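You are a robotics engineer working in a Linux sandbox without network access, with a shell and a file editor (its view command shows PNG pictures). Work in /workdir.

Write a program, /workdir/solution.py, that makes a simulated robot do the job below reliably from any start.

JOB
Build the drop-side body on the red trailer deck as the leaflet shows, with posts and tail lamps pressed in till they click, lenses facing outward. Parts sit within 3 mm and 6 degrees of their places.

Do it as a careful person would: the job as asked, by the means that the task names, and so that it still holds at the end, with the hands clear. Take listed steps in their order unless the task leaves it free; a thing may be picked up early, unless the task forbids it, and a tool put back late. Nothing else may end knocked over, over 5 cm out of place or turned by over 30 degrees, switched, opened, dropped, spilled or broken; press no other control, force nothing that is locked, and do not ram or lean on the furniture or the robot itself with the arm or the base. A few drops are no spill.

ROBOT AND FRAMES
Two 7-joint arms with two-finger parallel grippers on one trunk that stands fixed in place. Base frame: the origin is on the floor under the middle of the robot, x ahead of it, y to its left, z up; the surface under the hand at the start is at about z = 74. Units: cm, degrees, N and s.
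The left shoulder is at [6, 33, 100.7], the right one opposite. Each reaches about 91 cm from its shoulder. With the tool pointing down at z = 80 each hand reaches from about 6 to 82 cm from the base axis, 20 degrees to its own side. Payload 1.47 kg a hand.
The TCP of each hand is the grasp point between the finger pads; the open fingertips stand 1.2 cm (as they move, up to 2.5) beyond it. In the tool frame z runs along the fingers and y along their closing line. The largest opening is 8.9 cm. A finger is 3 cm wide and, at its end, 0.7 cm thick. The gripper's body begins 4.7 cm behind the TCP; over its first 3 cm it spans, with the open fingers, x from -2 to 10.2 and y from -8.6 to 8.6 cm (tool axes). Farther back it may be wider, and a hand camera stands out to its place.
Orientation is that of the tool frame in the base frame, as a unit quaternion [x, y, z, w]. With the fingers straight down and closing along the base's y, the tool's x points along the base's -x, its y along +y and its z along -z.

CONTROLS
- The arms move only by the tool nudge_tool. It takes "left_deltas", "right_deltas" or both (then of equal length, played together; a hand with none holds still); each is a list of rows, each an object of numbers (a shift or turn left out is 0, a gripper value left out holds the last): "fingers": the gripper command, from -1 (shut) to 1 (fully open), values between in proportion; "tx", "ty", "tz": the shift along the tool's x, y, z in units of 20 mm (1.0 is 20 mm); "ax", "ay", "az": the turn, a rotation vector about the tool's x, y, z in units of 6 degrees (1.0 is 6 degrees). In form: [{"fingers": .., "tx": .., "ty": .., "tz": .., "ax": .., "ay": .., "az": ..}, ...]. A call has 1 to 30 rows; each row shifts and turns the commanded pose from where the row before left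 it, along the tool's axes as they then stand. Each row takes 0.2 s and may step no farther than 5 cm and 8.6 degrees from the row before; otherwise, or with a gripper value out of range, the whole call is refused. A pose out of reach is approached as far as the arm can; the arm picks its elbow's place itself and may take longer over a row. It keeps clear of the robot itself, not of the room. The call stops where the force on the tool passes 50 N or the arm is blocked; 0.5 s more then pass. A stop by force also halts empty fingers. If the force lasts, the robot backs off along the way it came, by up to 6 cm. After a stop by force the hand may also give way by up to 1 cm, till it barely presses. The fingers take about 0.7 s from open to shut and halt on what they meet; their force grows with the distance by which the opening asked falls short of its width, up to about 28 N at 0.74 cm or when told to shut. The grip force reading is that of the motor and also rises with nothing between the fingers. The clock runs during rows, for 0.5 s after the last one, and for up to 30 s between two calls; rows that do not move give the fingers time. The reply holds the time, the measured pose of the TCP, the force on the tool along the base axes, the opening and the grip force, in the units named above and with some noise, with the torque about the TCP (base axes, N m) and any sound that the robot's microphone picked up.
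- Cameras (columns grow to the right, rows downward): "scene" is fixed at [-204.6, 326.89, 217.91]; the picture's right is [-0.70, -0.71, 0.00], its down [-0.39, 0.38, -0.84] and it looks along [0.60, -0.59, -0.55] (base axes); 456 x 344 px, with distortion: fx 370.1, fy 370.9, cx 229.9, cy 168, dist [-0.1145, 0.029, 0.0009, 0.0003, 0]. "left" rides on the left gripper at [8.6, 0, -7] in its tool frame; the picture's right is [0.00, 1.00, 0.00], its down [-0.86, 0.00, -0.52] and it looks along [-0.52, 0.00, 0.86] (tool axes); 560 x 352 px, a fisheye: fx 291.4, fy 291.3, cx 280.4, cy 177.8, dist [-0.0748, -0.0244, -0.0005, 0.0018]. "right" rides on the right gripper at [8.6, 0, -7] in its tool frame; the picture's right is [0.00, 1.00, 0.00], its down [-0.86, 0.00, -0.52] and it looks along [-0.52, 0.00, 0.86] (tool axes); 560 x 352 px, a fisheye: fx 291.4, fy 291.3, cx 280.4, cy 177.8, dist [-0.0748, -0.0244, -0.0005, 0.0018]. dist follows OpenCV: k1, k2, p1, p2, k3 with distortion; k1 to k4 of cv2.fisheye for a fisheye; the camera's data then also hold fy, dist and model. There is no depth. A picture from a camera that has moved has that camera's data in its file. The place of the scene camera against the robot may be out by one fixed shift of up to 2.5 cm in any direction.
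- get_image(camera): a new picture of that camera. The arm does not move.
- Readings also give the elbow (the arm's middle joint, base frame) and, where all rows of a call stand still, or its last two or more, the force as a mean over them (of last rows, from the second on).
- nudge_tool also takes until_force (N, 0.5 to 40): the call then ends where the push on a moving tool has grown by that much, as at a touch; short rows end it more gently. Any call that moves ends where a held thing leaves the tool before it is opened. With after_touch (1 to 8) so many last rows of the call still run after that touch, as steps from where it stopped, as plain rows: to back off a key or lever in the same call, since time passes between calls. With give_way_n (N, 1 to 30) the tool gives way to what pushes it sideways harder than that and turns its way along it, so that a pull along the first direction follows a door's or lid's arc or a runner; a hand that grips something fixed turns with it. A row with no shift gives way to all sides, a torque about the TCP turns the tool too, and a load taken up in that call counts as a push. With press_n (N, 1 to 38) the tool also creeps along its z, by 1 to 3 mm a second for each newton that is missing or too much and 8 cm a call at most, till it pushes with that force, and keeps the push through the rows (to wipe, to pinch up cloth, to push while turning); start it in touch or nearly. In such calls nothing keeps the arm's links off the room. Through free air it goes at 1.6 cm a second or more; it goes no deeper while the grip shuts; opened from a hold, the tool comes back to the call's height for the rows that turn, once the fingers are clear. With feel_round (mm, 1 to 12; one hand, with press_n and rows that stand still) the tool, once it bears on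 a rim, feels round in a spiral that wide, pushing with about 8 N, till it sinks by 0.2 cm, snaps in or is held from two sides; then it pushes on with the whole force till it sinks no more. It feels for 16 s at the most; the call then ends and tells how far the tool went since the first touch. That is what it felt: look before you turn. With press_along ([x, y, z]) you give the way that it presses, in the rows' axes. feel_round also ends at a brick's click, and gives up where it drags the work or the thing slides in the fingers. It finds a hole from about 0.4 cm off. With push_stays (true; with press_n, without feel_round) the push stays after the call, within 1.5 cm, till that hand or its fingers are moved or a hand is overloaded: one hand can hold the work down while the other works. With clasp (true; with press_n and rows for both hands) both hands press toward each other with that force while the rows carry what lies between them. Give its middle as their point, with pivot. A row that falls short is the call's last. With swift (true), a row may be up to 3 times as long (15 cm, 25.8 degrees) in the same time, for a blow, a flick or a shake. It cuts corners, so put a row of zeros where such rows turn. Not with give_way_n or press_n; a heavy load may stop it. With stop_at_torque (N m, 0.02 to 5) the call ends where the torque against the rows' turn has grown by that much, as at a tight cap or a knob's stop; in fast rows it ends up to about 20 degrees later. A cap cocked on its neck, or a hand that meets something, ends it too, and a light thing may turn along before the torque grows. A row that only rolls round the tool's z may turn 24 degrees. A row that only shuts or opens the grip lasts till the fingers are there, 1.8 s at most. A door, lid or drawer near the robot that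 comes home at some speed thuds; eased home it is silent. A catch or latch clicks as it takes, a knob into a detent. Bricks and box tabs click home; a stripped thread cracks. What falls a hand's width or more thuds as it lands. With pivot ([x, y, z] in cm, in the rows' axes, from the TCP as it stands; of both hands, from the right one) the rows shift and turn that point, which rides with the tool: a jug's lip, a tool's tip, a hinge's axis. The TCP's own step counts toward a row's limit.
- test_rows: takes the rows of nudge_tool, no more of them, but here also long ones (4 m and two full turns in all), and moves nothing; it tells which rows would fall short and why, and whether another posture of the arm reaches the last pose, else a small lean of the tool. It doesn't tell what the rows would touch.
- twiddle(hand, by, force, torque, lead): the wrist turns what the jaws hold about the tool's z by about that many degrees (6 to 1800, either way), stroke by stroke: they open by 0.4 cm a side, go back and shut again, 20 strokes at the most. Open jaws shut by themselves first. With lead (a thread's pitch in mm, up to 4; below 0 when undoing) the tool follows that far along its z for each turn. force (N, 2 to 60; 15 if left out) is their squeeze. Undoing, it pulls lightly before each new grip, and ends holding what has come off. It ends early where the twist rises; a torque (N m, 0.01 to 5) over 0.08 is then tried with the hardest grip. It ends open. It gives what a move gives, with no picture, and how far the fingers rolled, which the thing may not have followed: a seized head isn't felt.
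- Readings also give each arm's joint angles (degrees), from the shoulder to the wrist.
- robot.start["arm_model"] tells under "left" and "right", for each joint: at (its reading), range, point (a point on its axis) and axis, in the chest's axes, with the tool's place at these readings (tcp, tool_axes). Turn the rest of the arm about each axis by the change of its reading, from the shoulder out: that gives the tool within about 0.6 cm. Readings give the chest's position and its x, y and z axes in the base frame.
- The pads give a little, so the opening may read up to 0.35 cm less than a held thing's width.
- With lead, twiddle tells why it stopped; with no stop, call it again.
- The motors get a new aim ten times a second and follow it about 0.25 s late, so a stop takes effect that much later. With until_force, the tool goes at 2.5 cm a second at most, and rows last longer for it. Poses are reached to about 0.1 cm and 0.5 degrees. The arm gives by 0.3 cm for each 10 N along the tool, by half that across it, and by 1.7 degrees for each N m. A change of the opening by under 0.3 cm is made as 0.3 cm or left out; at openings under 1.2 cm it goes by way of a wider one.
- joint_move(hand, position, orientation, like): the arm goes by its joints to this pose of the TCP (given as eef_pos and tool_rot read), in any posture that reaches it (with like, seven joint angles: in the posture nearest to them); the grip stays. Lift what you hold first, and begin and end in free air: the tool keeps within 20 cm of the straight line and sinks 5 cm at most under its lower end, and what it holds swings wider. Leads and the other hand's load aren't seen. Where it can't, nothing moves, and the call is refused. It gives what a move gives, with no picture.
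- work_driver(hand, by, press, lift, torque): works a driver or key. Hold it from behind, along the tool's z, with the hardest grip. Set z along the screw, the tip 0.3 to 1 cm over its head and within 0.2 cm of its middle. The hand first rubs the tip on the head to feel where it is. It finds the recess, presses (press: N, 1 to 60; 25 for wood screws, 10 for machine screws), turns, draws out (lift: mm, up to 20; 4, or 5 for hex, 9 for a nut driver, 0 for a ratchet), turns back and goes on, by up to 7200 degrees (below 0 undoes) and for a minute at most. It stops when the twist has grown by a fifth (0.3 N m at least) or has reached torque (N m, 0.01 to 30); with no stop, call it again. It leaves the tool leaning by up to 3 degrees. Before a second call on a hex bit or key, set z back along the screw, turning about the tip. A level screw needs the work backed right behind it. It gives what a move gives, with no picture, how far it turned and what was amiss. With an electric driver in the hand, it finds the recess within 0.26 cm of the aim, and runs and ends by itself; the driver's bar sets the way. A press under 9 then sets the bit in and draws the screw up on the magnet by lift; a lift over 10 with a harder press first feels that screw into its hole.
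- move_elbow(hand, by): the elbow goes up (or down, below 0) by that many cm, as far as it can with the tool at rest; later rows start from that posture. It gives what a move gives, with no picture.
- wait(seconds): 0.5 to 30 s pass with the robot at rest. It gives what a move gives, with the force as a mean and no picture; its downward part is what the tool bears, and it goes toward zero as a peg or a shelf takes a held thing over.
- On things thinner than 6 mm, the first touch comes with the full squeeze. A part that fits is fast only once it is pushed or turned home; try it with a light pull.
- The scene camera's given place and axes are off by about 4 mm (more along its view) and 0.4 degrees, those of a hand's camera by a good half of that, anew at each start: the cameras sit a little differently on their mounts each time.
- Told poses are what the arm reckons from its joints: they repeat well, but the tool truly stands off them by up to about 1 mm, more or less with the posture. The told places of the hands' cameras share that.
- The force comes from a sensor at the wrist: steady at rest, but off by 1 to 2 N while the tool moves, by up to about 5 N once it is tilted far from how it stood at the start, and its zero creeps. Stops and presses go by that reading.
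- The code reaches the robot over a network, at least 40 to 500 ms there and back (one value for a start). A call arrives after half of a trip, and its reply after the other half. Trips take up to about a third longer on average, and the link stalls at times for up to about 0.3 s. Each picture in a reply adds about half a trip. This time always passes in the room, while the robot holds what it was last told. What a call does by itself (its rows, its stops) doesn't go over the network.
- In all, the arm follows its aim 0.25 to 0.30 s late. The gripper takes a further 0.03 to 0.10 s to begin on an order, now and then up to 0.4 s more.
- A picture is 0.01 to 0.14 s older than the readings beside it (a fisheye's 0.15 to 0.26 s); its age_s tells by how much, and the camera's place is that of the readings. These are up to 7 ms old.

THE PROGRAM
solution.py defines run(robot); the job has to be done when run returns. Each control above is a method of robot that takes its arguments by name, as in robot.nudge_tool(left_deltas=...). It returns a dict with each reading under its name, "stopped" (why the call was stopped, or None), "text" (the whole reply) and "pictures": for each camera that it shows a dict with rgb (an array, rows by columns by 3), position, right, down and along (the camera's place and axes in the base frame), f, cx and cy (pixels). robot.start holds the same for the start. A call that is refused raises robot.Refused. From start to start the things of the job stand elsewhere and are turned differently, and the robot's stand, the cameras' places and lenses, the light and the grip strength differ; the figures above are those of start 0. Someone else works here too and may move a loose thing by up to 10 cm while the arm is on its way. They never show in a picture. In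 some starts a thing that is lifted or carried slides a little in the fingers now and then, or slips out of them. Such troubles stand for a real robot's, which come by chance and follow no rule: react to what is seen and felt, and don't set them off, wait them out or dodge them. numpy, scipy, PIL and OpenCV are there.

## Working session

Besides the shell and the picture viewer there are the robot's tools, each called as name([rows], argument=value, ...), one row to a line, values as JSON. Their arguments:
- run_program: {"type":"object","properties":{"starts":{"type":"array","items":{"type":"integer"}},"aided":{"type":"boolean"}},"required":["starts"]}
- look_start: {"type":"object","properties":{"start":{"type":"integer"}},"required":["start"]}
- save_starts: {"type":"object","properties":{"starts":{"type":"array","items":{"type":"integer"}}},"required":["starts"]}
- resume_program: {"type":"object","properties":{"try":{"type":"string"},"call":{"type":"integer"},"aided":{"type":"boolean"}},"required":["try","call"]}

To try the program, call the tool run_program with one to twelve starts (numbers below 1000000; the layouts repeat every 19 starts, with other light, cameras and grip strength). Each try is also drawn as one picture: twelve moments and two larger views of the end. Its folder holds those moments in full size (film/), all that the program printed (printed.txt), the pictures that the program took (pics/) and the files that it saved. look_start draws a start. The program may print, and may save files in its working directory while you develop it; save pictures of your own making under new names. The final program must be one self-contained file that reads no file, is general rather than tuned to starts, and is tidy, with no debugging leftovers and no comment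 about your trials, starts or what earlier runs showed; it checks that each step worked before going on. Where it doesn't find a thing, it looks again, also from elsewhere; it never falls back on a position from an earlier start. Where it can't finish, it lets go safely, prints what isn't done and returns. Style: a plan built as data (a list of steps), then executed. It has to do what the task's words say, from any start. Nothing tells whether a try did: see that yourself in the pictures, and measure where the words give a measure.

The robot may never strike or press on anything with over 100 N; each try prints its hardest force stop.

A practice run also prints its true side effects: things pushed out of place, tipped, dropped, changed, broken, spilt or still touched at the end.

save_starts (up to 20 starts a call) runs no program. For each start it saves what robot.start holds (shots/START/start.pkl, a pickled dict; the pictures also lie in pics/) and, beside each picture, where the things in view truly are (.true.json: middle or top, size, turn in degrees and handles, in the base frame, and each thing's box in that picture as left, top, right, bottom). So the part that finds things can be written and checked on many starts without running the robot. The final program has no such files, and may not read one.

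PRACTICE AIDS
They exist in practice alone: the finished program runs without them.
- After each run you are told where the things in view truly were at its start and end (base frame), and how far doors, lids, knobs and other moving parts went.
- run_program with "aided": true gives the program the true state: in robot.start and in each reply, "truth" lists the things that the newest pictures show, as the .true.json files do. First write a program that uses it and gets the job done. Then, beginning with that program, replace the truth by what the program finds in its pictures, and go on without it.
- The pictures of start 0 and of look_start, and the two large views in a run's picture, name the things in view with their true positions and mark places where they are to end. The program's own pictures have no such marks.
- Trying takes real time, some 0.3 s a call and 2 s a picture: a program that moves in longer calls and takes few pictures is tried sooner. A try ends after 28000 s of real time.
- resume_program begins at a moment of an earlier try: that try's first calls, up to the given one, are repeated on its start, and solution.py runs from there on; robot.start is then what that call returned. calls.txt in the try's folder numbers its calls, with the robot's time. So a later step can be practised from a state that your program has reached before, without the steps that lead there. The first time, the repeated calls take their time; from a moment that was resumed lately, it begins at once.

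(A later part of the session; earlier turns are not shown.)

```bash
cd /workdir && cat src/10_geometry.py src/20_shapes.py
```

```text
"""Builds the drop-side body on the trailer deck, step by step as the leaflet shows.

PLAN lists the steps: which kind of part goes to which seats of the deck.  Every thing has a model made
of boxes and rods, which serves both to find it in the hand cameras' pictures and to keep clear of it.

  Bench    what is known to be where
  Scout    finds the things, and confirms or corrects their poses before and after every move
  Router   works out the moves that bring a part to its seat
  Pilot    takes a hand from place to place
  Builder  carries out the plan, checks each move and plans anew after a trouble

Lengths are in cm, angles in degrees, forces in N.  A pose is a 4 x 4 matrix.
"""
import heapq
import itertools
from collections import defaultdict
from contextlib import suppress
from dataclasses import dataclass, replace
from functools import cached_property, lru_cache, partial

import cv2
import numpy as np
from scipy.spatial.transform import Rotation

HANDS = ("left", "right")
TABLE_Z = 74.0
UP = np.array([0.0, 0.0, 1.0])


# ---------------------------------------------------------------- poses

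def pose(position=(0, 0, 0), rotation=None):
    T = np.eye(4)
    T[:3, 3] = position
    if rotation is not None:
        T[:3, :3] = rotation
    return T


def shift(x=0.0, y=0.0, z=0.0):
    return pose((x, y, z))


def rotation_of(vector):
    """The rotation matrix of a rotation vector in degrees."""
    return cv2.Rodrigues(np.radians(np.asarray(vector, float)))[0]


def vector_of(rotation):
    """The rotation vector, in degrees, of a rotation matrix or a pose."""
    return Rotation.from_matrix(rotation[:3, :3]).as_rotvec(degrees=True)


def turn(x=0.0, y=0.0, z=0.0):
    return pose(rotation=rotation_of((x, y, z)))


def twist(six):
    """The pose for three shifts and a rotation vector."""
    return pose(six[:3], rotation_of(six[3:]))


def six_of(T):
    return np.r_[T[:3, 3], vector_of(T)]


def inverse(T):
    return np.linalg.inv(T)


def carry(T, points):
    """Points of the frame T, in the frame in which T is given."""
    return np.asarray(points, float) @ T[:3, :3].T + T[:3, 3]


def moved(T, by):
    """The pose T shifted along the base axes."""
    return pose(by) @ T


def unit(v):
    return v / (np.linalg.norm(v, axis=-1, keepdims=True) + 1e-12)


def distance(A, B):
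    return float(np.linalg.norm(A[:3, 3] - B[:3, 3]))


def angle_between(A, B):
    cosine = (np.trace(A[:3, :3].T @ B[:3, :3]) - 1) / 2
    return float(np.degrees(np.arccos(np.clip(cosine, -1, 1))))


def heading(T):
    return float(np.degrees(np.arctan2(T[1, 0], T[0, 0])))


def between(A, B, share):
    """The pose a share of the way from A to B."""
    rotation = A[:3, :3] @ rotation_of(share * vector_of(A[:3, :3].T @ B[:3, :3]))
    return pose(A[:3, 3] + share * (B[:3, 3] - A[:3, 3]), rotation)


# ---------------------------------------------------------------- solids

WOOD, BROWN, RED, AMBER, YELLOW, GREEN, BLUE, GREY, WHITE, BLACK, HOLE, STEEL, ANY = range(13)


def block(colour, x, y, z, frame=None):
    """A box between the given bounds; a single number stands for minus and plus that much."""
    bounds = np.array([(-b, b) if np.isscalar(b) else b for b in (x, y, z)], float)
    centre = pose(bounds.mean(axis=1))
    return (centre if frame is None else frame @ centre), np.ptp(bounds, axis=1) / 2, colour, False


def rod(colour, radius, z, frame=None):
    """A cylinder along the z axis of its frame."""
    return block(colour, radius, radius, z, frame)[:3] + (True,)


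class Solids:
    """A set of boxes and cylinders, each with a frame, half sizes and a colour."""

    def __init__(self, frames, halves, colours, rounds):
        self.frames, self.halves, self.colours, self.rounds = frames, halves, colours, rounds

    @classmethod
    def of(cls, pieces):
        return cls(*(np.array(column) for column in zip(*pieces)))

    @classmethod
    def join(cls, sets):
        columns = ("frames", "halves", "colours", "rounds")
        return cls(*(np.concatenate([getattr(s, c) for s in sets]) for c in columns))

    def at(self, T):
        return Solids(T @ self.frames, self.halves, self.colours, self.rounds)

    def subset(self, which):
        return Solids(self.frames[which], self.halves[which], self.colours[which], self.rounds[which])

    def gaps(self, points):
        """The signed distance of each point from each solid."""
        local = np.abs((points[None] - self.frames[:, None, :3, 3]) @ self.frames[:, :3, :3])
        if self.rounds.any():
            local[self.rounds, :, 0] = np.hypot(local[self.rounds, :, 0], local[self.rounds, :, 1])
            local[self.rounds, :, 1] = -1e3
        over = local - self.halves[:, None]
        outside = np.maximum(over, 0)
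        return np.sqrt(np.einsum("ijk,ijk->ij", outside, outside)) + np.minimum(over.max(axis=2), 0)

    def bounds(self, margin=0.0):
        extents = np.einsum("nij,nj->ni", np.abs(self.frames[:, :3, :3]), self.halves) + margin
        return self.frames[:, :3, 3] - extents, self.frames[:, :3, 3] + extents

    def fill(self, origin, cell, counts):
        """Which points of a grid lie well inside the solids."""
        filled = np.zeros(counts, bool)
        firsts, ends = (np.clip(np.ceil((bound - origin) / cell), 0, counts).astype(int) for bound in self.bounds())
        for i in np.nonzero((ends > firsts).all(axis=1))[0]:
            cells = np.mgrid[tuple(map(slice, firsts[i], ends[i]))].reshape(3, -1)
            filled[tuple(cells)] |= self.subset([i]).gaps(origin + cells.T * cell)[0] < -0.2
        return filled

    def meet(self, points, margin):
        """Whether any of the points comes nearer than the margin to any of the solids."""
        lows, highs = self.bounds(margin)
        near = ((highs > points.min(axis=0)) & (lows < points.max(axis=0))).all(axis=1)
        if not near.any():
            return False
        points = points[((points > lows[near].min(axis=0)) & (points < highs[near].max(axis=0))).all(axis=1)]
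        return bool(len(points)) and bool((self.subset(near).gaps(points) < margin).any())

    def cast(self, origin, rays):
        """For each unit ray from the origin: the range, colour and normal of what it meets first."""
        offset = self.frames[:, :3, 3] - origin
        radius = np.linalg.norm(self.halves, axis=1)
        along = rays @ offset.T
        ray, solid = np.nonzero(((offset ** 2).sum(axis=1) - along ** 2 < radius ** 2) & (along > -radius))
        axes, half, is_round = self.frames[solid, :3, :3], self.halves[solid], self.rounds[solid]
        start = -np.einsum("nij,ni->nj", axes, offset[solid])
        way = np.einsum("nij,ni->nj", axes, rays[ray])
        way[np.abs(way) < 1e-9] = 1e-9
        enter, leave = (-np.sign(way) * half - start) / way, (np.sign(way) * half - start) / way
        s, w = start[is_round, :2], way[is_round, :2]
        a, b = (w * w).sum(axis=1), (s * w).sum(axis=1)
        root = b * b - a * ((s * s).sum(axis=1) - half[is_round, 0] ** 2)
        spread = np.where(root > 0, np.sqrt(np.abs(root)), -1.0)
        enter[is_round, :2], leave[is_round, :2] = ((-b - spread) / a)[:, None], ((-b + spread) / a)[:, None]
        near = enter.max(axis=1)
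        hits = np.nonzero((near < leave.min(axis=1)) & (near > 0))[0]
        hits = hits[np.argsort(-near[hits])]
        face = enter[hits].argmax(axis=1)
        normal = -np.sign(way[hits]) * np.eye(3)[face]
        curved = is_round[hits] & (face < 2)
        normal[curved] = unit((start[hits] + near[hits, None] * way[hits])[curved] * (1, 1, 0))
        ranges, colours, normals = np.full(len(rays), 1e4), np.full(len(rays), ANY), np.zeros((len(rays), 3))
        ranges[ray[hits]] = near[hits]
        colours[ray[hits]] = self.colours[solid[hits]]
        normals[ray[hits]] = np.einsum("nij,nj->ni", axes[hits], normal)
        return ranges, colours, normals


@dataclass
class Body:
    """Solids with points on their edges, to test for clearance."""
    solids: Solids
    points: np.ndarray

    @classmethod
    def join(cls, bodies):
        return cls(Solids.join([body.solids for body in bodies]), np.vstack([body.points for body in bodies]))

    def at(self, T):
        return Body(self.solids.at(T), carry(T, self.points))

    def touches(self, other, margin=0.0):
        return other.solids.meet(self.points, margin) or self.solids.meet(other.points, margin)


def spaced(half, step):
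    """The middles of equal pieces, about a step long, of the span from -half to half."""
    count = max(1, int(round(2 * half / step)))
    return (np.arange(count) + 0.5) * 2 * half / count - half


def sample_box(half, step):
    """Rows of point, direction and 0 for the edges; rows of point, normal and area for the faces."""
    edges, faces = [], []
    for a, b, c in ((0, 1, 2), (1, 2, 0), (2, 0, 1)):
        for along, sb, sc in itertools.product(spaced(half[a], step), (-1, 1), (-1, 1)):
            row = np.zeros(7)
            row[[a, b, c, 3 + a]] = along, sb * half[b], sc * half[c], 1
            edges.append(row)
        us, vs = spaced(half[b], 2.5 * step), spaced(half[c], 2.5 * step)
        area = 4 * half[b] * half[c] / (len(us) * len(vs))
        for side, u, v in itertools.product((-1, 1), us, vs):
            row = np.zeros(7)
            row[[a, b, c, 3 + a, 6]] = side * half[a], u, v, side, area
            faces.append(row)
    return np.array(edges), np.array(faces)


def sample_rod(half, step):
    """As for a box, with -1 for the rims.  Points on the axis, with the radius, stand for the outline."""
    radius, length = half[0], half[2]
    edges = [(0, 0, z, 0, 0, 1, radius) for z in spaced(length, step)]
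    edges += [(radius * np.cos(a), radius * np.sin(a), z, -np.sin(a), np.cos(a), 0, -1)
              for a in spaced(np.pi, min(step / radius, 0.6)) for z in (-length, length)]
    heights, around = spaced(length, 2.5 * step), spaced(np.pi, 0.8)
    area = 4 * np.pi * radius * length / (len(heights) * len(around))
    faces = [(radius * np.cos(a), radius * np.sin(a), z, np.cos(a), np.sin(a), 0, area)
             for a in around for z in heights]
    faces += [(ring * np.cos(a), ring * np.sin(a), z, 0, 0, np.sign(z), np.pi * radius ** 2 / len(around) / 2)
              for ring in (0.45 * radius, 0.87 * radius) for a in around for z in (-length, length)]
    return np.array(edges, float), np.array(faces, float)


def carry_samples(T, rows):
    return np.c_[carry(T, rows[:, :3]), rows[:, 3:6] @ T[:3, :3].T, rows[:, 6:]]


class Shape:
    """The model of one thing: its solids, and points sampled along their edges and over their faces."""

    def __init__(self, solids, edges, faces):
        self.solids, self.edges, self.faces = solids, edges, faces
        self.edge_points, self.edge_ways = edges[:, :3], edges[:, 3:6]
        self.edge_radii, self.edge_steps = edges[:, 6], edges[:, 7]
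        self.face_points, self.face_normals = faces[:, :3], faces[:, 3:6]
        self.face_areas, self.face_colours = faces[:, 6], faces[:, 7].astype(int)
        self.centre = (self.face_points.min(axis=0) + self.face_points.max(axis=0)) / 2
        self.radius = np.linalg.norm(self.face_points - self.centre, axis=1).max()

    @classmethod
    def of(cls, pieces, step):
        solids, edges, faces = Solids.of(pieces), [], []
        for frame, half, colour, is_round in pieces:
            edge, face = (carry_samples(frame, rows) for rows in (sample_rod if is_round else sample_box)(half, step))
            edges.append(np.c_[edge, np.full(len(edge), step)])
            faces.append(np.c_[face, np.full(len(face), colour)])
        edges, faces = np.vstack(edges), np.vstack(faces)
        return cls(solids, edges[(solids.gaps(edges[:, :3]).min(axis=0) > -0.01) | (edges[:, 6] > 0)],
                   faces[solids.gaps(faces[:, :3] + 0.004 * faces[:, 3:6]).min(axis=0) > 0])

    @classmethod
    def group(cls, members):
        """One shape of several, each given with its pose."""
        return cls(Solids.join([shape.solids.at(T) for shape, T in members]),
                   np.vstack([carry_samples(T, shape.edges) for shape, T in members]),
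                   np.vstack([carry_samples(T, shape.faces) for shape, T in members]))

    def offset(self, A, B):
        """How far any point of the shape lies apart at two poses."""
        return np.linalg.norm(carry(A - B, self.face_points), axis=1).max()

    @cached_property
    def body(self):
        cells = np.unique(np.floor(self.edge_points / 0.45), axis=0, return_index=True)[1]
        return Body(self.solids, self.edge_points[cells])


# ---------------------------------------------------------------- the shapes of the kit

# The deck's frame lies in the middle of its top, with x toward the tail lamps.  Every part's frame
# lies where the part bears when it is fitted, with z up.  A holder's frame lies on the table.
DECK_HEIGHT = 4.6
POST_HEIGHT = 5.2
POCKET_DEPTH = 0.82
CRADLE_HEIGHT = 6.92
POST_HOLES = [(x, y) for x in (-16, 0, 16) for y in (-8, 8)]
LAMP_SLOTS = [(19.8, -5.5), (19.8, 5.5)]
ALONG_X = turn(y=90)
BOTH_SIDES = (np.eye(4), turn(z=180))
UPSIDE_DOWN = shift(z=4.6) @ turn(y=180)  # of a panel


def ledge_pieces():
    """The front ledge with its two pockets, and the rear one with its two slots."""
    rims = [((-22.18, -21.45), 7.0), ((-18.45, -17.05), 7.0), ((-21.45, -18.45), (-7.0, -5.32)),
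            ((-21.45, -18.45), (0.52, 3.75)), ((-21.45, -18.45), (5.3, 7.0)),
            ((-21.45, -20.75), (3.75, 5.3)), ((-19.2, -18.45), (3.75, 5.3))]
    return ([block(GREY, x, y, (-POCKET_DEPTH, 0)) for x, y in rims]
            + [block(GREY, (-22.18, -17.05), 7.0, (-1.75, -POCKET_DEPTH)), block(GREY, (17.05, 21.18), 8.5, (-1.75, 0))]
            + [block(HOLE, 0.24, 0.55, (0, 0.012), shift(x, y)) for x, y in LAMP_SLOTS])


def deck_shape():
    return Shape.of([block(RED, 17.05, 9.08, (-1.75, 0)), block(WOOD, 15.2, 7.19, (0, 0.012)),
                     block(ANY, 16.0, 6.0, (-DECK_HEIGHT, -1.75))] + ledge_pieces()
                    + [block(HOLE, 0.49, 0.49, (0, 0.012), shift(x, y)) for x, y in POST_HOLES], 0.2)


def post_shape():
    ribs = [block(RED, 0.27, 0.27, (0, POST_HEIGHT), shift(x, y)) for x in (-0.53, 0.53) for y in (-0.53, 0.53)]
    return Shape.of(ribs + [block(RED, 0.38, 0.38, (0, POST_HEIGHT)), block(RED, 0.42, 0.42, (-1.1, 0)),
                            block(RED, 0.33, 0.33, (-1.3, -1.1)), rod(STEEL, 0.25, (POST_HEIGHT, 6.2))], 0.12)


def panel_shape(colour, crest=False, stripes=False):
    pieces = [block(colour, 6.9, 0.3, (0, 4.6)), block(colour, 7.55, 0.2, (0, 4.6))]
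    if crest:
        pieces.append(block(colour, 5.45, 0.23, (4.6, 6.8)))
        slope = shift(6.2, 0, 5.7) @ turn(y=-34.3)
        pieces += [block(colour, (-0.7, 0), 0.23, 1.3, side @ slope) for side in BOTH_SIDES]
    painted = Shape.of(pieces + stripes * [block(ANY, 6.4, 0.31, (0.5, 4.1))], 0.2)
    return Shape(painted.solids, Shape.of(pieces, 0.2).edges, painted.faces)


def bow_shape():
    outline = [(0, 6.65), (3.0, 6.5), (5.8, 6.1), (7.0, 5.6), (7.75, 4.7), (8.0, 3.6), (8.0, 1.3)]
    pieces = []
    for side in BOTH_SIDES:
        for (x0, z0), (x1, z1) in zip(outline, outline[1:]):
            slope = np.degrees(np.arctan2(z0 - z1, x1 - x0))
            pieces.append(block(STEEL, (-0.05, np.hypot(x1 - x0, z1 - z0) + 0.05), 0.5, 0.27,
                                side @ shift(x0, 0, z0) @ turn(y=slope)))
        pieces += [rod(STEEL, 0.7, (0, 1.3), side @ shift(8.0)), block(STEEL, (0.5, 0.75), 0.5, (6.85, 8.0), side)]
    return Shape.of(pieces, 0.15)


def pole_shape():
    return Shape.of([rod(STEEL, 0.41, 17.3, ALONG_X)]
                    + [rod(BLACK, 0.56, (17.3, 17.8), side @ ALONG_X) for side in BOTH_SIDES], 0.2)


def lamp_shape():
    lenses = [block(colour, (0.5, 0.7), 0.48, (0.06, 1.56), shift(0, y))
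              for colour, y in ((RED, -1.05), (AMBER, 0), (RED, 1.05))]
    return Shape.of(lenses + [block(BLACK, 0.5, 1.7, (0, 1.62)), block(BLACK, 0.19, 0.5, (-1.02, 0))], 0.1)


def toolbox_shape():
    latches = [block(ANY, 1.44, 0.27, (1.55, 2.7), shift(0, y)) for y in (-1.6, 1.6)]
    return Shape.of([block(GREEN, 1.33, 2.75, (0, 2.5)), block(GREEN, 1.39, 2.8, (2.5, 3.05))] + latches, 0.15)


def extinguisher_shape():
    return Shape.of([rod(RED, 0.6, (0, 1.3)), rod(STEEL, 0.66, (1.3, 2.43)), rod(RED, 0.6, (2.43, 3.1)),
                     rod(RED, 0.53, (3.1, 3.3)), rod(RED, 0.37, (3.3, 3.8)), rod(BLACK, 0.27, (3.8, 4.24))], 0.1)


def comb_shape():
    teeth = [block(BROWN, 0.8, 0.2, (0.8, 2.2), shift(x, 3.3 * slot + y))
             for x in (-5.8, 5.8) for slot in np.arange(6) - 2.5 for y in (-0.54, 0.54)]
    return Shape.of([block(BROWN, 7.03, 9.7, (0, 0.8))] + teeth, 0.25)


def pole_rest_shape():
    forks = [block(BROWN, 0.6, (0.5, 1.0), (2.95, 3.9), shift(x) @ side) for x in (-10, 10) for side in BOTH_SIDES]
    return Shape.of([block(BROWN, 11.0, 1.5, (0, 0.6))] + forks
                    + [block(BROWN, 0.6, 1.0, (0.6, 2.95), shift(x)) for x in (-10, 10)], 0.25)


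def board_shape(x, y, height):
    return Shape.of([block(BROWN, x, y, (0, height))], 0.25)


def lamp_block_shape():
    return Shape.of([block(BROWN, 1.98, 3.6, (0, 1.5))]
                    + [block(HOLE, 0.57, 0.3, (1.5, 1.512), shift(0, y)) for y in (-2, 2)], 0.2)


def leaflet_shape():
    return Shape.of([block(WHITE, (0, 0.3), 21.0, (0, 29.8), shift(z=0.6) @ turn(y=29)),
                     block(ANY, (0.4, 15.0), 15.0, (0, 0.3))], 0.6)


# ---------------------------------------------------------------- the gripper

WIDE_OPEN = 8.9
HALF_FINGER = 1.5
DOWN = turn(y=180)


def fingertip(opening):
    """How far the fingertips stand beyond the TCP."""
    return float(np.interp(opening, (2.7, 4.3, 5.8, 7.4, WIDE_OPEN), (2.5, 2.35, 2.1, 1.7, 1.2)))


def finger_pieces(opening, shut_to=None):
    """The fingers with their links and the palm; with shut_to, all the room that they sweep in shutting."""
    shut_to = opening if shut_to is None else shut_to
    tip, inner, outer = fingertip(shut_to), shut_to / 2, opening / 2
    return ([block(BLACK, HALF_FINGER, (inner, outer + 0.7), (tip - 1.6, tip), side) for side in BOTH_SIDES]
            + [block(BLACK, HALF_FINGER, (inner, outer + 1.3), (tip - 4.4, tip - 1.6), side) for side in BOTH_SIDES]
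            + [block(BLACK, 1.6, (inner + 0.3, outer + 2.8), (tip - 6.4, tip - 4.4), side) for side in BOTH_SIDES]
            + [block(BLACK, 2.0, outer + 4.3, (-9.0, tip - 6.4))])


def housing_pieces():
    """The gripper's housing, its camera and the wrist."""
    return [block(ANY, 3.6, 5.4, (-17.0, -7.0)), block(ANY, (-5.9, -3.0), 1.8, (-12.0, -7.8)),
            block(ANY, (3.0, 10.9), 2.4, (-10.6, -6.3)), rod(ANY, 4.8, (-30.0, -17.0))]


@lru_cache(maxsize=None)
def hand_body(opening, shut_to=None):
    """The room that a hand needs: itself with a margin that is narrow at the fingers and wider behind them."""
    pieces = finger_pieces(opening, shut_to) + housing_pieces()
    margins = [0.1] * 4 + [0.3] * 2 + [0.6] * (len(pieces) - 6)
    shape = Shape.of([(frame, half + margin, colour, is_round)
                      for (frame, half, colour, is_round), margin in zip(pieces, margins)], 1.0)
    return Body(shape.solids, np.vstack([shape.edge_points, shape.face_points]))
```

```bash
cd /workdir && cat src/25_kinds.py src/40_arms.py src/50_bench.py
```

```text
# ---------------------------------------------------------------- the kinds of things, and how to hold them

FEW_LEANS = (0, -20, 20)
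LEANS = (0, -15, 15, -30, 30, -45, 45)
STEEP_LEANS = LEANS + (-60, 60)


@dataclass(eq=False)
class Grip:
    """One way to hold a part."""
    tool: np.ndarray   # the pose of the TCP in the part's frame
    width: float
    cost: float = 0.0
    play: float = 1.6  # how much wider the fingers stand as they come and go
    hold: int = -1     # grips that differ only by a symmetry of the part share this number

    @property
    def opening(self):
        return min(WIDE_OPEN, self.width + self.play)

    def closes_at(self, opening):
        """Whether shut fingers with this reading can have the part between them."""
        return max(self.width - 0.38, 0.2) < opening < self.width + 0.4

    @cached_property
    def body(self):
        return hand_body(self.opening, self.width).at(self.tool)


def pinches(frame, width, depth, leans=LEANS, cost=0.0, play=Grip.play):
    """Grips that close along the y axis of a frame and reach down its z axis, so far past its origin."""
    grips = []
    for lean in leans:
        tip = turn(y=lean) @ shift(-HALF_FINGER * np.clip(lean / 30, -1, 1))
        lowest = tip[2, 3] - HALF_FINGER * abs(tip[2, 0])
        tool = frame @ shift(z=-depth - lowest) @ tip @ DOWN @ shift(z=-fingertip(width))
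        grips += [Grip(tool @ side, width, cost + (lean / 18) ** 2, play) for side in BOTH_SIDES]
    return grips


def even_turns(count):
    return [turn(z=360 * i / count) for i in range(count)]


@dataclass(eq=False)
class Kind:
    """What things of one kind look like and how they are handled."""
    name: str
    shape: Shape
    colours: tuple      # the colours that give it away
    rests: tuple = ()   # how it can lie on a flat top: its turn, and the yaw after which that looks the same
    twins: tuple = (np.eye(4),)  # the turns that leave it as it is
    holds: tuple = ()   # its grips, apart from those that its twins add
    entry: float = 0.0  # how far it sinks from the first touch of its socket to its seat
    clicks: bool = False
    load: tuple = ()    # the parts that it holds at first, with their poses
    slack: tuple = (0.45, 5.0)  # how far it may seem to be off its seat, in cm and degrees
    marks: tuple = ()   # the heights of dark lines on its faces that tell its top from its foot

    @property
    def is_long(self):
        """Whether the hand that holds it sees it only edge on."""
        return self.shape.radius > 5

    @cached_property
    def grips(self):
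        """All its holds and their twins, apart from those in which the palm would meet it."""
        grips = {}
        for number, hold in enumerate(self.holds):
            behind_fingers = hold.body.solids.subset(slice(6, None))
            if not behind_fingers.meet(self.shape.body.points, 0.0):
                for tool in (twin @ hold.tool for twin in self.twins):
                    grips.setdefault(tuple(np.round(tool, 2).ravel() + 0.0), replace(hold, tool=tool, hold=number))
        return list(grips.values())

    def pinch(self, grip):
        """The frame in the middle of what the pads touch, about which the part can swing."""
        points = carry(inverse(grip.tool), self.shape.face_points)
        beyond = np.maximum(np.abs(points[:, 0]) - HALF_FINGER, points[:, 2] - fingertip(grip.width))
        gaps = np.maximum(beyond, 0) + np.abs(np.abs(points[:, 1]) - grip.width / 2)
        return grip.tool @ pose(points[gaps < gaps.min() + 0.2].mean(axis=0) * (1, 0, 1))

    def twin_near(self, T, other):
        """Of the poses in which the thing looks as it does at T, the one that is turned least from another."""
        return min((T @ twin for twin in self.twins), key=lambda T: angle_between(T, other))

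    def lying(self, height):
        """Its poses at rest on a top of this height, over the origin, each with its period of yaw."""
        return [(shift(z=height - carry(T, self.shape.face_points)[:, 2].min())
                 @ pose(-carry(T, self.shape.centre) * (1, 1, 0)) @ T, period) for T, period in self.rests]


def lamp_kind():
    """A lying lamp is taken low by its ends, which leaves their upper half to the other hand."""
    front, back = shift(0.5) @ turn(y=90), shift(-0.5) @ turn(y=-90)
    holds = (pinches(shift(z=1.6), 3.4, 0.7, (0, -15, 15, -30, 30))
             + pinches(shift(z=-0.87) @ front, 3.4, 0.83, (0,), cost=1)
             + pinches(shift(z=-0.87) @ back, 3.4, 1.03, (0,), cost=1)
             + pinches(shift(z=0.8) @ front, 3.4, 0.83, STEEP_LEANS, play=1.2)
             + pinches(shift(z=0.2) @ front, 3.4, 0.83, (45, 52), cost=4)
             + pinches(shift(z=1.4) @ front, 3.4, 0.83, (-45, -52), cost=4)
             + pinches(shift(z=0.3) @ front @ turn(z=90), 2.64, 0.83, STEEP_LEANS, cost=3, play=1.2)
             + pinches(shift(z=0.8) @ back, 3.4, 1.03)
             + pinches(turn(x=180), 3.4, 0.62, (0, -30, 30), cost=2))
    rests = ((turn(y=-90), 360), (turn(y=90), 360), (turn(x=180), 360))
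    return Kind("tail lamp", lamp_shape(), (RED, AMBER, BLACK), rests, holds=holds, entry=1.02, clicks=True)


def toolbox_kind():
    lid, end = shift(z=3.05), shift(0, 2.75, 1.5) @ turn(x=-90)
    holds = (pinches(lid @ turn(z=90), 2.8, 1.7) + pinches(lid, 5.6, 1.7, cost=1)
             + pinches(shift(1.39, 0, -0.45) @ turn(y=90), 5.5, 2.0, (0,), cost=2)
             + pinches(shift(1.39, 0, 1.5) @ turn(y=90), 5.5, 2.0, FEW_LEANS, cost=3)
             + pinches(turn(x=180), 5.5, 1.2, cost=3) + pinches(turn(x=180) @ turn(z=90), 2.7, 1.2, cost=3)
             + pinches(end @ turn(z=90), 2.8, 1.5, cost=3))
    rests = ((np.eye(4), 180), (turn(y=90), 360), (turn(x=180), 180), (turn(x=90), 360))
    return Kind("toolbox", toolbox_shape(), (GREEN,), rests, BOTH_SIDES, holds, POCKET_DEPTH)


def extinguisher_kind():
    holds = (pinches(shift(z=3.4), 1.35, 1.9, STEEP_LEANS)
             + pinches(shift(0.65, 0, -0.3) @ turn(y=90), 1.35, 1.12, (0, 20), cost=2)
             + pinches(shift(0.65, 0, 1.7) @ turn(y=90), 1.35, 1.12, cost=2))
    rests = ((np.eye(4), 1), (turn(y=90), 360))
    return Kind("fire extinguisher", extinguisher_shape(), (RED,), rests, even_turns(12), holds, POCKET_DEPTH)


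def post_kind():
    holds = pinches(shift(z=POST_HEIGHT), 1.6, 2.45) + pinches(turn(x=180), 1.6, 1.5, FEW_LEANS, cost=3)
    for z, leans in ((0.9, (0, 20)), (2.6, LEANS), (4.4, (0, -20))):
        holds += pinches(shift(0.8, 0, z) @ turn(y=90), 1.6, 1.35, leans, cost=2)
    return Kind("post", post_shape(), (RED,), ((turn(y=90), 360),), even_turns(4), holds, 1.3, clicks=True)


def panel_kind(name, colour, marks, height=4.6, thickness=0.6, **looks):
    holds = pinches(shift(7.55, 0, 2.3) @ turn(y=90), thickness, 2.6, cost=4)
    for x, cost in ((0, 0), (2.5, 1), (4.5, 2.5)):
        holds += pinches(shift(x, 0, height), thickness, 1.9, STEEP_LEANS, cost)
    for x in (0, 4.5):
        holds += pinches(shift(x) @ turn(y=180), thickness, 1.9, cost=4)
    for x in (0, -3.8, 3.8) + ((-2.0, 2.0) if "crest" in looks else (-6.0, 6.0)):
        holds += pinches(shift(x, 0.3, height / 2) @ turn(x=-90), height, 0.47, FEW_LEANS, 3 + abs(x) / 2, play=1.2)
    rests = ((turn(x=90), 360),)
    return Kind(name, panel_shape(colour, **looks), (colour,), rests, BOTH_SIDES, holds, POST_HEIGHT,
                slack=(0.16, 3.0), marks=marks)


def bow_kind():
    holds = pinches(shift(z=CRADLE_HEIGHT), 1.0, 1.1) + pinches(shift(4.0, 0, 6.63), 1.0, 1.1, cost=2)
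    for x, z, slope in ((2.6, 6.52, 3), (4.4, 6.3, 8), (6.4, 5.85, 23), (8.0, 3.0, 90)):
        for side in (1, -1):
            station = shift(side * x, 0, z) @ turn(y=side * slope)
            holds += pinches(station @ shift(y=0.5) @ turn(x=-90), 0.55, 0.85, FEW_LEANS, cost=2 + x / 3)
        if slope > 10:
            holds += pinches(station @ shift(z=0.27), 1.0, 1.1, (0, -30, 30), cost=30)
    holds += pinches(shift(3.0, 0, 6.25) @ turn(y=180), 1.0, 1.1, (0, -30, 30), cost=5)
    return Kind("roof bow", bow_shape(), (STEEL,), ((turn(x=90), 360),), BOTH_SIDES, holds, 1.1, slack=(0.3, 2.5))


def pole_kind():
    holds = []
    for x, cost in ((3.2, 0), (6.0, 1), (12.8, 6), (15.2, 9)):
        holds += pinches(shift(x), 0.8, 0.9, (0, -20, 20, -40, 40, 60), cost)
        holds += pinches(shift(x), 0.8, 0.35, (0,), cost + 4)
    twins = [side @ turn(x=roll) for side in BOTH_SIDES for roll in range(0, 360, 20)]
    return Kind("ridge pole", pole_shape(), (STEEL,), ((np.eye(4), 180),), twins, holds, 1.1, slack=(0.16, 3.0))


def holder_kind(name, shape, colours, period, load=(), holds=()):
    return Kind(name, shape, colours, ((np.eye(4), period),), holds=holds, load=load)


LAMP, TOOLBOX, EXTINGUISHER = lamp_kind(), toolbox_kind(), extinguisher_kind()
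POST, BOW, POLE = post_kind(), bow_kind(), pole_kind()
SIDE_PANEL = panel_kind("side panel", GREY, (1.02, 2.04, 3.06))
TAILGATE = panel_kind("tailgate", YELLOW, (0.75,), stripes=True)
HEADBOARD = panel_kind("headboard", BLUE, (), 6.8, 0.46, crest=True)

DECK = holder_kind("deck", deck_shape(), (RED, GREY), 360)
LEDGES = Shape.of(ledge_pieces(), 0.2)
POST_BLOCK = holder_kind("post block", board_shape(7.05, 4.4, 2.0), (RED,), 180,
                         [(POST, shift(x, y, 2.0)) for x in (-4.7, 0, 4.7) for y in (-2.35, 2.35)])
COMB = holder_kind("panel comb", comb_shape(), (GREY, YELLOW, BLUE), 360,
                   [(kind, shift(0, 3.3 * (slot - 2.5), 0.8))
                    for slot, kind in enumerate([SIDE_PANEL] * 4 + [TAILGATE, HEADBOARD])],
                   [grip for x in (-5.8, 5.8) for y in (-8.25, -4.95, 8.25)
                    for grip in pinches(shift(x, y, 2.2), 1.5, 0.8, (0, -15, 15), play=0.9)])
BOW_RACK = holder_kind("bow rack", board_shape(9.15, 5.4, 1.0), (STEEL,), 180,
                       [(BOW, shift(0, y, 1.0)) for y in (-4, 0, 4)])
POLE_REST = holder_kind("pole rest", pole_rest_shape(), (STEEL, BROWN), 180, [(POLE, shift(z=3.4))])
LAMP_BLOCK = holder_kind("lamp block", lamp_block_shape(), (BROWN,), 180)
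LEAFLET = holder_kind("leaflet", leaflet_shape(), (WHITE,), 360)


# ---------------------------------------------------------------- the plan, in the leaflet's order

@dataclass(eq=False)
class Step:
    """Parts of one kind that go to these seats on the deck, in any order."""
    kind: Kind
    seats: list


PLAN = [
    Step(LAMP, [shift(x, y) for x, y in LAMP_SLOTS]),
    Step(EXTINGUISHER, [shift(-19.97, 4.53, -POCKET_DEPTH)]),
    Step(TOOLBOX, [shift(-19.95, -2.4, -POCKET_DEPTH)]),
    Step(POST, [shift(x, y) for x, y in POST_HOLES]),
    Step(SIDE_PANEL, [shift(x, y) for x in (-8, 8) for y in (-8, 8)]),
    Step(TAILGATE, [shift(16) @ turn(z=90)]),
    Step(HEADBOARD, [shift(-16) @ turn(z=90)]),
    Step(BOW, [shift(x, 0, POST_HEIGHT) @ turn(z=90) for x in (-16, 0, 16)]),
    Step(POLE, [shift(z=POST_HEIGHT + CRADLE_HEIGHT + 0.45)]),
]


# ---------------------------------------------------------------- the arms

WRIST = 24.7  # how far the wrist's middle lies behind the TCP


class Trouble(Exception):
    """A move did not go as planned; planning anew may help."""


class Impasse(Exception):
    """The job cannot be finished."""


class Kinematics:
    """The joints of one arm.  Every method works on many postures at once."""

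    def __init__(self, start, hand):
        model = start["arm_model"][hand]
        chest = pose(start["chest position"], np.array(start["chest axes"]).T)
        self.rest, self.limits = np.array(model["at"]), np.array(model["range"])
        self.points, self.axes = carry(chest, model["point"]), unit(np.array(model["axis"]) @ chest[:3, :3].T)
        self.tool = chest @ pose(model["tcp"], Rotation.from_matrix(np.array(model["tool_axes"]).T).as_matrix())
        self.shoulder = self.points[0]

    def forward(self, joints):
        """The tool's poses, and the points and axes of the joints."""
        count = len(joints)
        R, t = np.tile(np.eye(3), (count, 1, 1)), np.zeros((count, 3))
        points, axes = np.empty((count, 7, 3)), np.empty((count, 7, 3))
        for i, angle in enumerate(np.radians(joints - self.rest).T):
            points[:, i], axes[:, i] = R @ self.points[i] + t, R @ self.axes[i]
            K = np.cross(np.eye(3), self.axes[i])
            R = R @ (np.eye(3) + np.sin(angle)[:, None, None] * K + (1 - np.cos(angle))[:, None, None] * (K @ K))
            t = points[:, i] - R @ self.points[i]
        tools = np.tile(np.eye(4), (count, 1, 1))
        tools[:, :3, :3], tools[:, :3, 3] = R @ self.tool[:3, :3], R @ self.tool[:3, 3] + t
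        return tools, points, axes

    def slack(self, tools):
        """How much farther the arm could stretch at these poses."""
        way = tools[..., :3, 2]
        wrist = tools[..., :3, 3] - WRIST * way - self.shoulder
        along = (wrist * way).sum(axis=-1)
        across = np.sqrt(np.maximum((wrist * wrist).sum(axis=-1) - along ** 2, 0))
        return 64.8 - np.hypot(along, across - 7.6)

    def solve(self, tools):
        """Elbow-up postures for these poses, and the strain of each: infinite where there is none."""
        tools = np.asarray(tools).reshape(-1, 4, 4)
        joints, strain = np.zeros((len(tools), 7)), np.full(len(tools), np.inf)
        slack = self.slack(tools)
        some = slack > 0.5
        goal, free = tools[some], [0, 1, 3, 4, 5, 6]
        wrist = goal[:, :3, 3] - WRIST * goal[:, :3, 2] - self.shoulder
        q = np.tile([0.0, 15, 0, 90, 0, 70, 0], (len(goal), 1))
        q[:, 0] = np.degrees(np.arctan2(wrist[:, 1], wrist[:, 0])) * self.axes[0, 2]
        now, _, axes = self.forward(q)
        between_x = np.swapaxes(now[:, :3, :3], 1, 2) @ goal[:, :3, :3]
        roll = np.arctan2(between_x[:, 1, 0] - between_x[:, 0, 1], between_x[:, 0, 0] + between_x[:, 1, 1])
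        q[:, 6] = np.degrees(roll) * np.sign(self.axes[6] @ self.tool[:3, 2])
        busy = np.ones(len(goal), bool)
        for _ in range(30):
            if not busy.any():
                break
            now, points, axes = self.forward(q[busy])
            twisted = Rotation.from_matrix(goal[busy, :3, :3] @ np.swapaxes(now[:, :3, :3], 1, 2)).as_rotvec()
            error = np.c_[goal[busy, :3, 3] - now[:, :3, 3], 30 * twisted]
            J = np.concatenate([np.cross(axes, now[:, None, :3, 3] - points), 30 * axes], axis=2)[:, free]
            step = np.degrees(np.linalg.solve(J @ np.swapaxes(J, 1, 2) + np.eye(6), J @ error[..., None])[..., 0])
            step *= np.minimum(1, 25 / (np.abs(step).max(axis=1, keepdims=True) + 1e-9))
            q[np.ix_(busy, free)] += step
            q[:, 3] = np.clip(q[:, 3], 24, 175)
            busy[busy] = np.linalg.norm(error, axis=1) > 0.05
        q[:, [0, 4, 6]] = (q[:, [0, 4, 6]] + 180) % 360 - 180
        margin = np.minimum(q - self.limits[:, 0], self.limits[:, 1] - q).min(axis=1)
        cost = (np.maximum(0, 3 - slack[some]) * 6 + np.maximum(0, 30 - margin) * 0.6
                + np.maximum(0, 35 - q[:, 5]) * 0.6 + np.maximum(0, 12 - q[:, 5]) * 3)
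        joints[some], strain[some] = q, np.where(~busy & (margin > 8) & (q[:, 5] > 1), cost, np.inf)
        return joints, strain


class Arm:
    """One arm: its latest readings, the pose that it was last told, its camera and what it holds."""

    def __init__(self, robot, hand):
        self.robot, self.hand = robot, hand
        self.kinematics = Kinematics(robot.start, hand)
        self.side = np.sign(self.kinematics.shoulder[1])
        self.berth = shift(27, 40 * self.side, 108) @ turn(z=180) @ DOWN  # where it waits while the other works
        self.partner = self.load = self.grip = self.stopped = None
        self.clicked = False
        self.read(robot.start)
        self.aim = self.took_at = self.T
        picture = robot.start["pictures"][hand]
        self.told_mount = self.mount = inverse(self.T) @ camera_pose(picture)
        self.balance = white_balance(picture["rgb"])

    def read(self, reply):
        rotation = Rotation.from_quat(reply[self.hand + "_tool_rot"]).as_matrix()
        self.T = pose(reply[self.hand + "_eef_pos"], rotation)
        self.joints = np.array(reply[self.hand + "_joint angles"], float)
        self.opening = float(reply[self.hand + "_width"])

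    def _call(self, control, **arguments):
        """Runs a control, notes its readings and any click, and checks that both hands still have their loads."""
        reply = control(**arguments)
        self.read(reply)
        self.partner.read(reply)
        self.stopped = reply.get("stopped")
        self.clicked |= any(sound in str(reply.get("heard")) for sound in ("snap", "click"))
        for arm in (self, self.partner):
            if arm.load is not None and arm.opening < arm.grip.width and not arm.grip.closes_at(arm.opening):
                part, arm.load, arm.grip, self.aim = arm.load, None, None, self.T
                part.lose()
                raise Trouble("the %s slipped out of the fingers" % part.kind.name)

    @property
    def body(self):
        """The room that the hand and its load need, in the tool's frame."""
        hand = hand_body(round(self.opening, 1))
        return hand if self.load is None else Body.join([hand, self.load.kind.shape.body.at(self.load.local)])

    @property
    def solids(self):
        return Solids.of(finger_pieces(self.opening) + housing_pieces()).at(self.T)

    @property
    def downward(self):
        """The way down in the tool's axes."""
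        return [float(x) for x in -self.T[2, :3]]

    def look(self):
        picture = self.robot.get_image(camera=self.hand)["pictures"][self.hand]
        self.T = camera_pose(picture) @ inverse(self.told_mount)
        return View(self.hand, picture, self.T, self.mount, self.balance, self.opening)

    def _play(self, rows, **options):
        self._call(self.robot.nudge_tool, **{self.hand + "_deltas": rows}, **options)

    def slide(self, *targets, pace=4.0, still=0, **options):
        """Moves the tool in straight lines through the targets, at so many cm a row; False if it was stopped."""
        rows, passed = [], [self.aim]
        for target in targets:
            count = max(1, int(np.ceil(max(distance(self.aim, target) / pace, angle_between(self.aim, target) / 8))))
            way = [between(self.aim, target, i / count) for i in range(count + 1)]
            rows += [dict(zip(("tx", "ty", "tz", "ax", "ay", "az"),
                              map(float, six_of(inverse(a) @ b) / (2, 2, 2, 6, 6, 6)))) for a, b in zip(way, way[1:])]
            self.aim = target
            passed += way[1:]
        rows += [{"tz": 0.0} for _ in range(still)]
        for first in range(0, len(rows), 30):
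            self._play(rows[first:first + 30], **options)
            if self.stopped and "row's line" in self.stopped and targets:
                line = [between(a, b, share) for a, b in zip(passed, passed[1:]) for share in np.linspace(0, 1, 21)]
                self.aim = min(line, key=lambda T: distance(T, self.T))
            elif self.stopped or "press_n" in options:
                self.aim = self.T
            if self.stopped:
                return False
        if distance(self.aim, self.T) > 0.25 or angle_between(self.aim, self.T) > 1.0:
            self.aim = self.T
        return True

    def set_fingers(self, opening):
        self._play([{"fingers": float(np.clip(2 * opening / WIDE_OPEN - 1, -1, 1))}])
        if self.stopped:
            self.aim = self.T

    def swing(self, target, posture, splits=2):
        """Goes to a pose by the joints, in shorter legs if that is refused; False if it did not get there."""
        try:
            self._call(self.robot.joint_move, hand=self.hand, position=target[:3, 3].tolist(),
                       orientation=Rotation.from_matrix(target[:3, :3]).as_quat().tolist(), like=posture.tolist())
        except self.robot.Refused:
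            halfway = (self.joints + posture) / 2
            legs = ((self.kinematics.forward(halfway[None])[0][0], halfway), (target, posture))
            return splits > 0 and all(self.swing(*leg, splits - 1) for leg in legs)
        arrived = not self.stopped and distance(self.T, target) < 1.0
        self.aim = target if arrived else self.T
        return arrived


# ---------------------------------------------------------------- what is where

@dataclass(eq=False)
class Thing:
    """A thing on the bench.  It rides with its parent, if it has one: a holder, the deck or an arm."""
    kind: Kind
    local: np.ndarray
    parent: object = None
    seat: np.ndarray = None  # where it has been fitted
    socket: tuple = None     # the holder and the pose in it that it last left or was about to take
    lost: bool = False
    strayed: bool = False    # whether it has ever been lost
    refits: int = 0          # how often it had to be fitted anew
    clarity: float = 0.5     # the share of its edges that a view has to show to confirm it

    @property
    def T(self):
        return self.local if self.parent is None else self.parent.T @ self.local

    @property
    def centre(self):
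        return carry(self.T, self.kind.shape.centre)

    def put(self, T, parent):
        self.local, self.parent, self.lost = (T if parent is None else inverse(parent.T) @ T), parent, False

    def lose(self):
        """Notes that the thing is no longer where it was."""
        if isinstance(self.parent, Thing):
            self.socket = self.socket or (self.parent, self.local)
        self.put(self.T, None)
        self.seat, self.lost, self.strayed = None, True, True


class Bench:
    """All that is known of the table and the things on it.  Until seen, its right end and its back count as taken."""

    def __init__(self, arms):
        self.arms, self.things, self.deck = arms, [], None
        wall = min([-53] + [arm.body.at(arm.T).points[:, 1].min() - 2 for arm in arms])
        self.clutter = [block(ANY, (-30, 120), (-90, wall), (70, 200)), block(ANY, (86, 120), (-70, 130), (70, 102))]

    @property
    def comb(self):
        return next(thing for thing in self.things if thing.kind is COMB)

    @property
    def loads(self):
        return [arm.load for arm in self.arms if arm.load is not None]

    def add(self, kind, T):
        thing = Thing(kind, T)
        self.things += [thing] + [Thing(part, local, thing) for part, local in kind.load]
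        return thing

    def family(self, thing):
        return [thing] + [other for other in self.things if other.parent is thing]

    def shape_of(self, thing):
        """The shape of a thing together with all that it bears."""
        return Shape.group([(member.kind.shape, inverse(thing.T) @ member.T) for member in self.family(thing)])

    def others(self, without):
        return [thing for thing in self.things if thing not in without and not thing.lost]

    def solids(self, without=()):
        return Solids.join([TABLE] + [thing.kind.shape.solids.at(thing.T) for thing in self.others(without)])

    def scenery(self, without=()):
        """All that the cameras may see: the known things, the clutter and what lies in front of the table."""
        return Solids.join([self.solids(without), Solids.of(self.clutter + [FOREGROUND])])

    def room(self, without=()):
        """All that a hand has to keep clear of, apart from the other hand."""
        fixed = Solids.join([TABLE, Solids.of(self.clutter)])
        tops = fixed.frames[:, :3, 3] + fixed.halves * UP
        return Body.join([Body(fixed, tops)] + [thing.kind.shape.body.at(thing.T) for thing in self.others(without)])

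    def top(self):
        """The height of the highest thing of the kit that stands on the table."""
        standing = [thing for thing in self.others(self.loads) if thing.kind is not LEAFLET]
        return max([TABLE_Z + 10] + [carry(thing.T, thing.kind.shape.body.points)[:, 2].max() for thing in standing])

    def floors(self, point):
        """The heights of the flat tops around a point, on which a part that falls there can come to lie."""
        boards = [thing.kind.shape.solids.subset([0]).at(thing.T) for thing in self.others(()) if not thing.kind.entry]
        foot = np.array([[point[0], point[1], TABLE_Z]])
        return [TABLE_Z] + [board.frames[0, 2, 3] + board.halves[0, 2] for board in boards
                            if board.frames[0, 2, 2] > 0.99 and board.gaps(foot)[0, 0] < 12]
```

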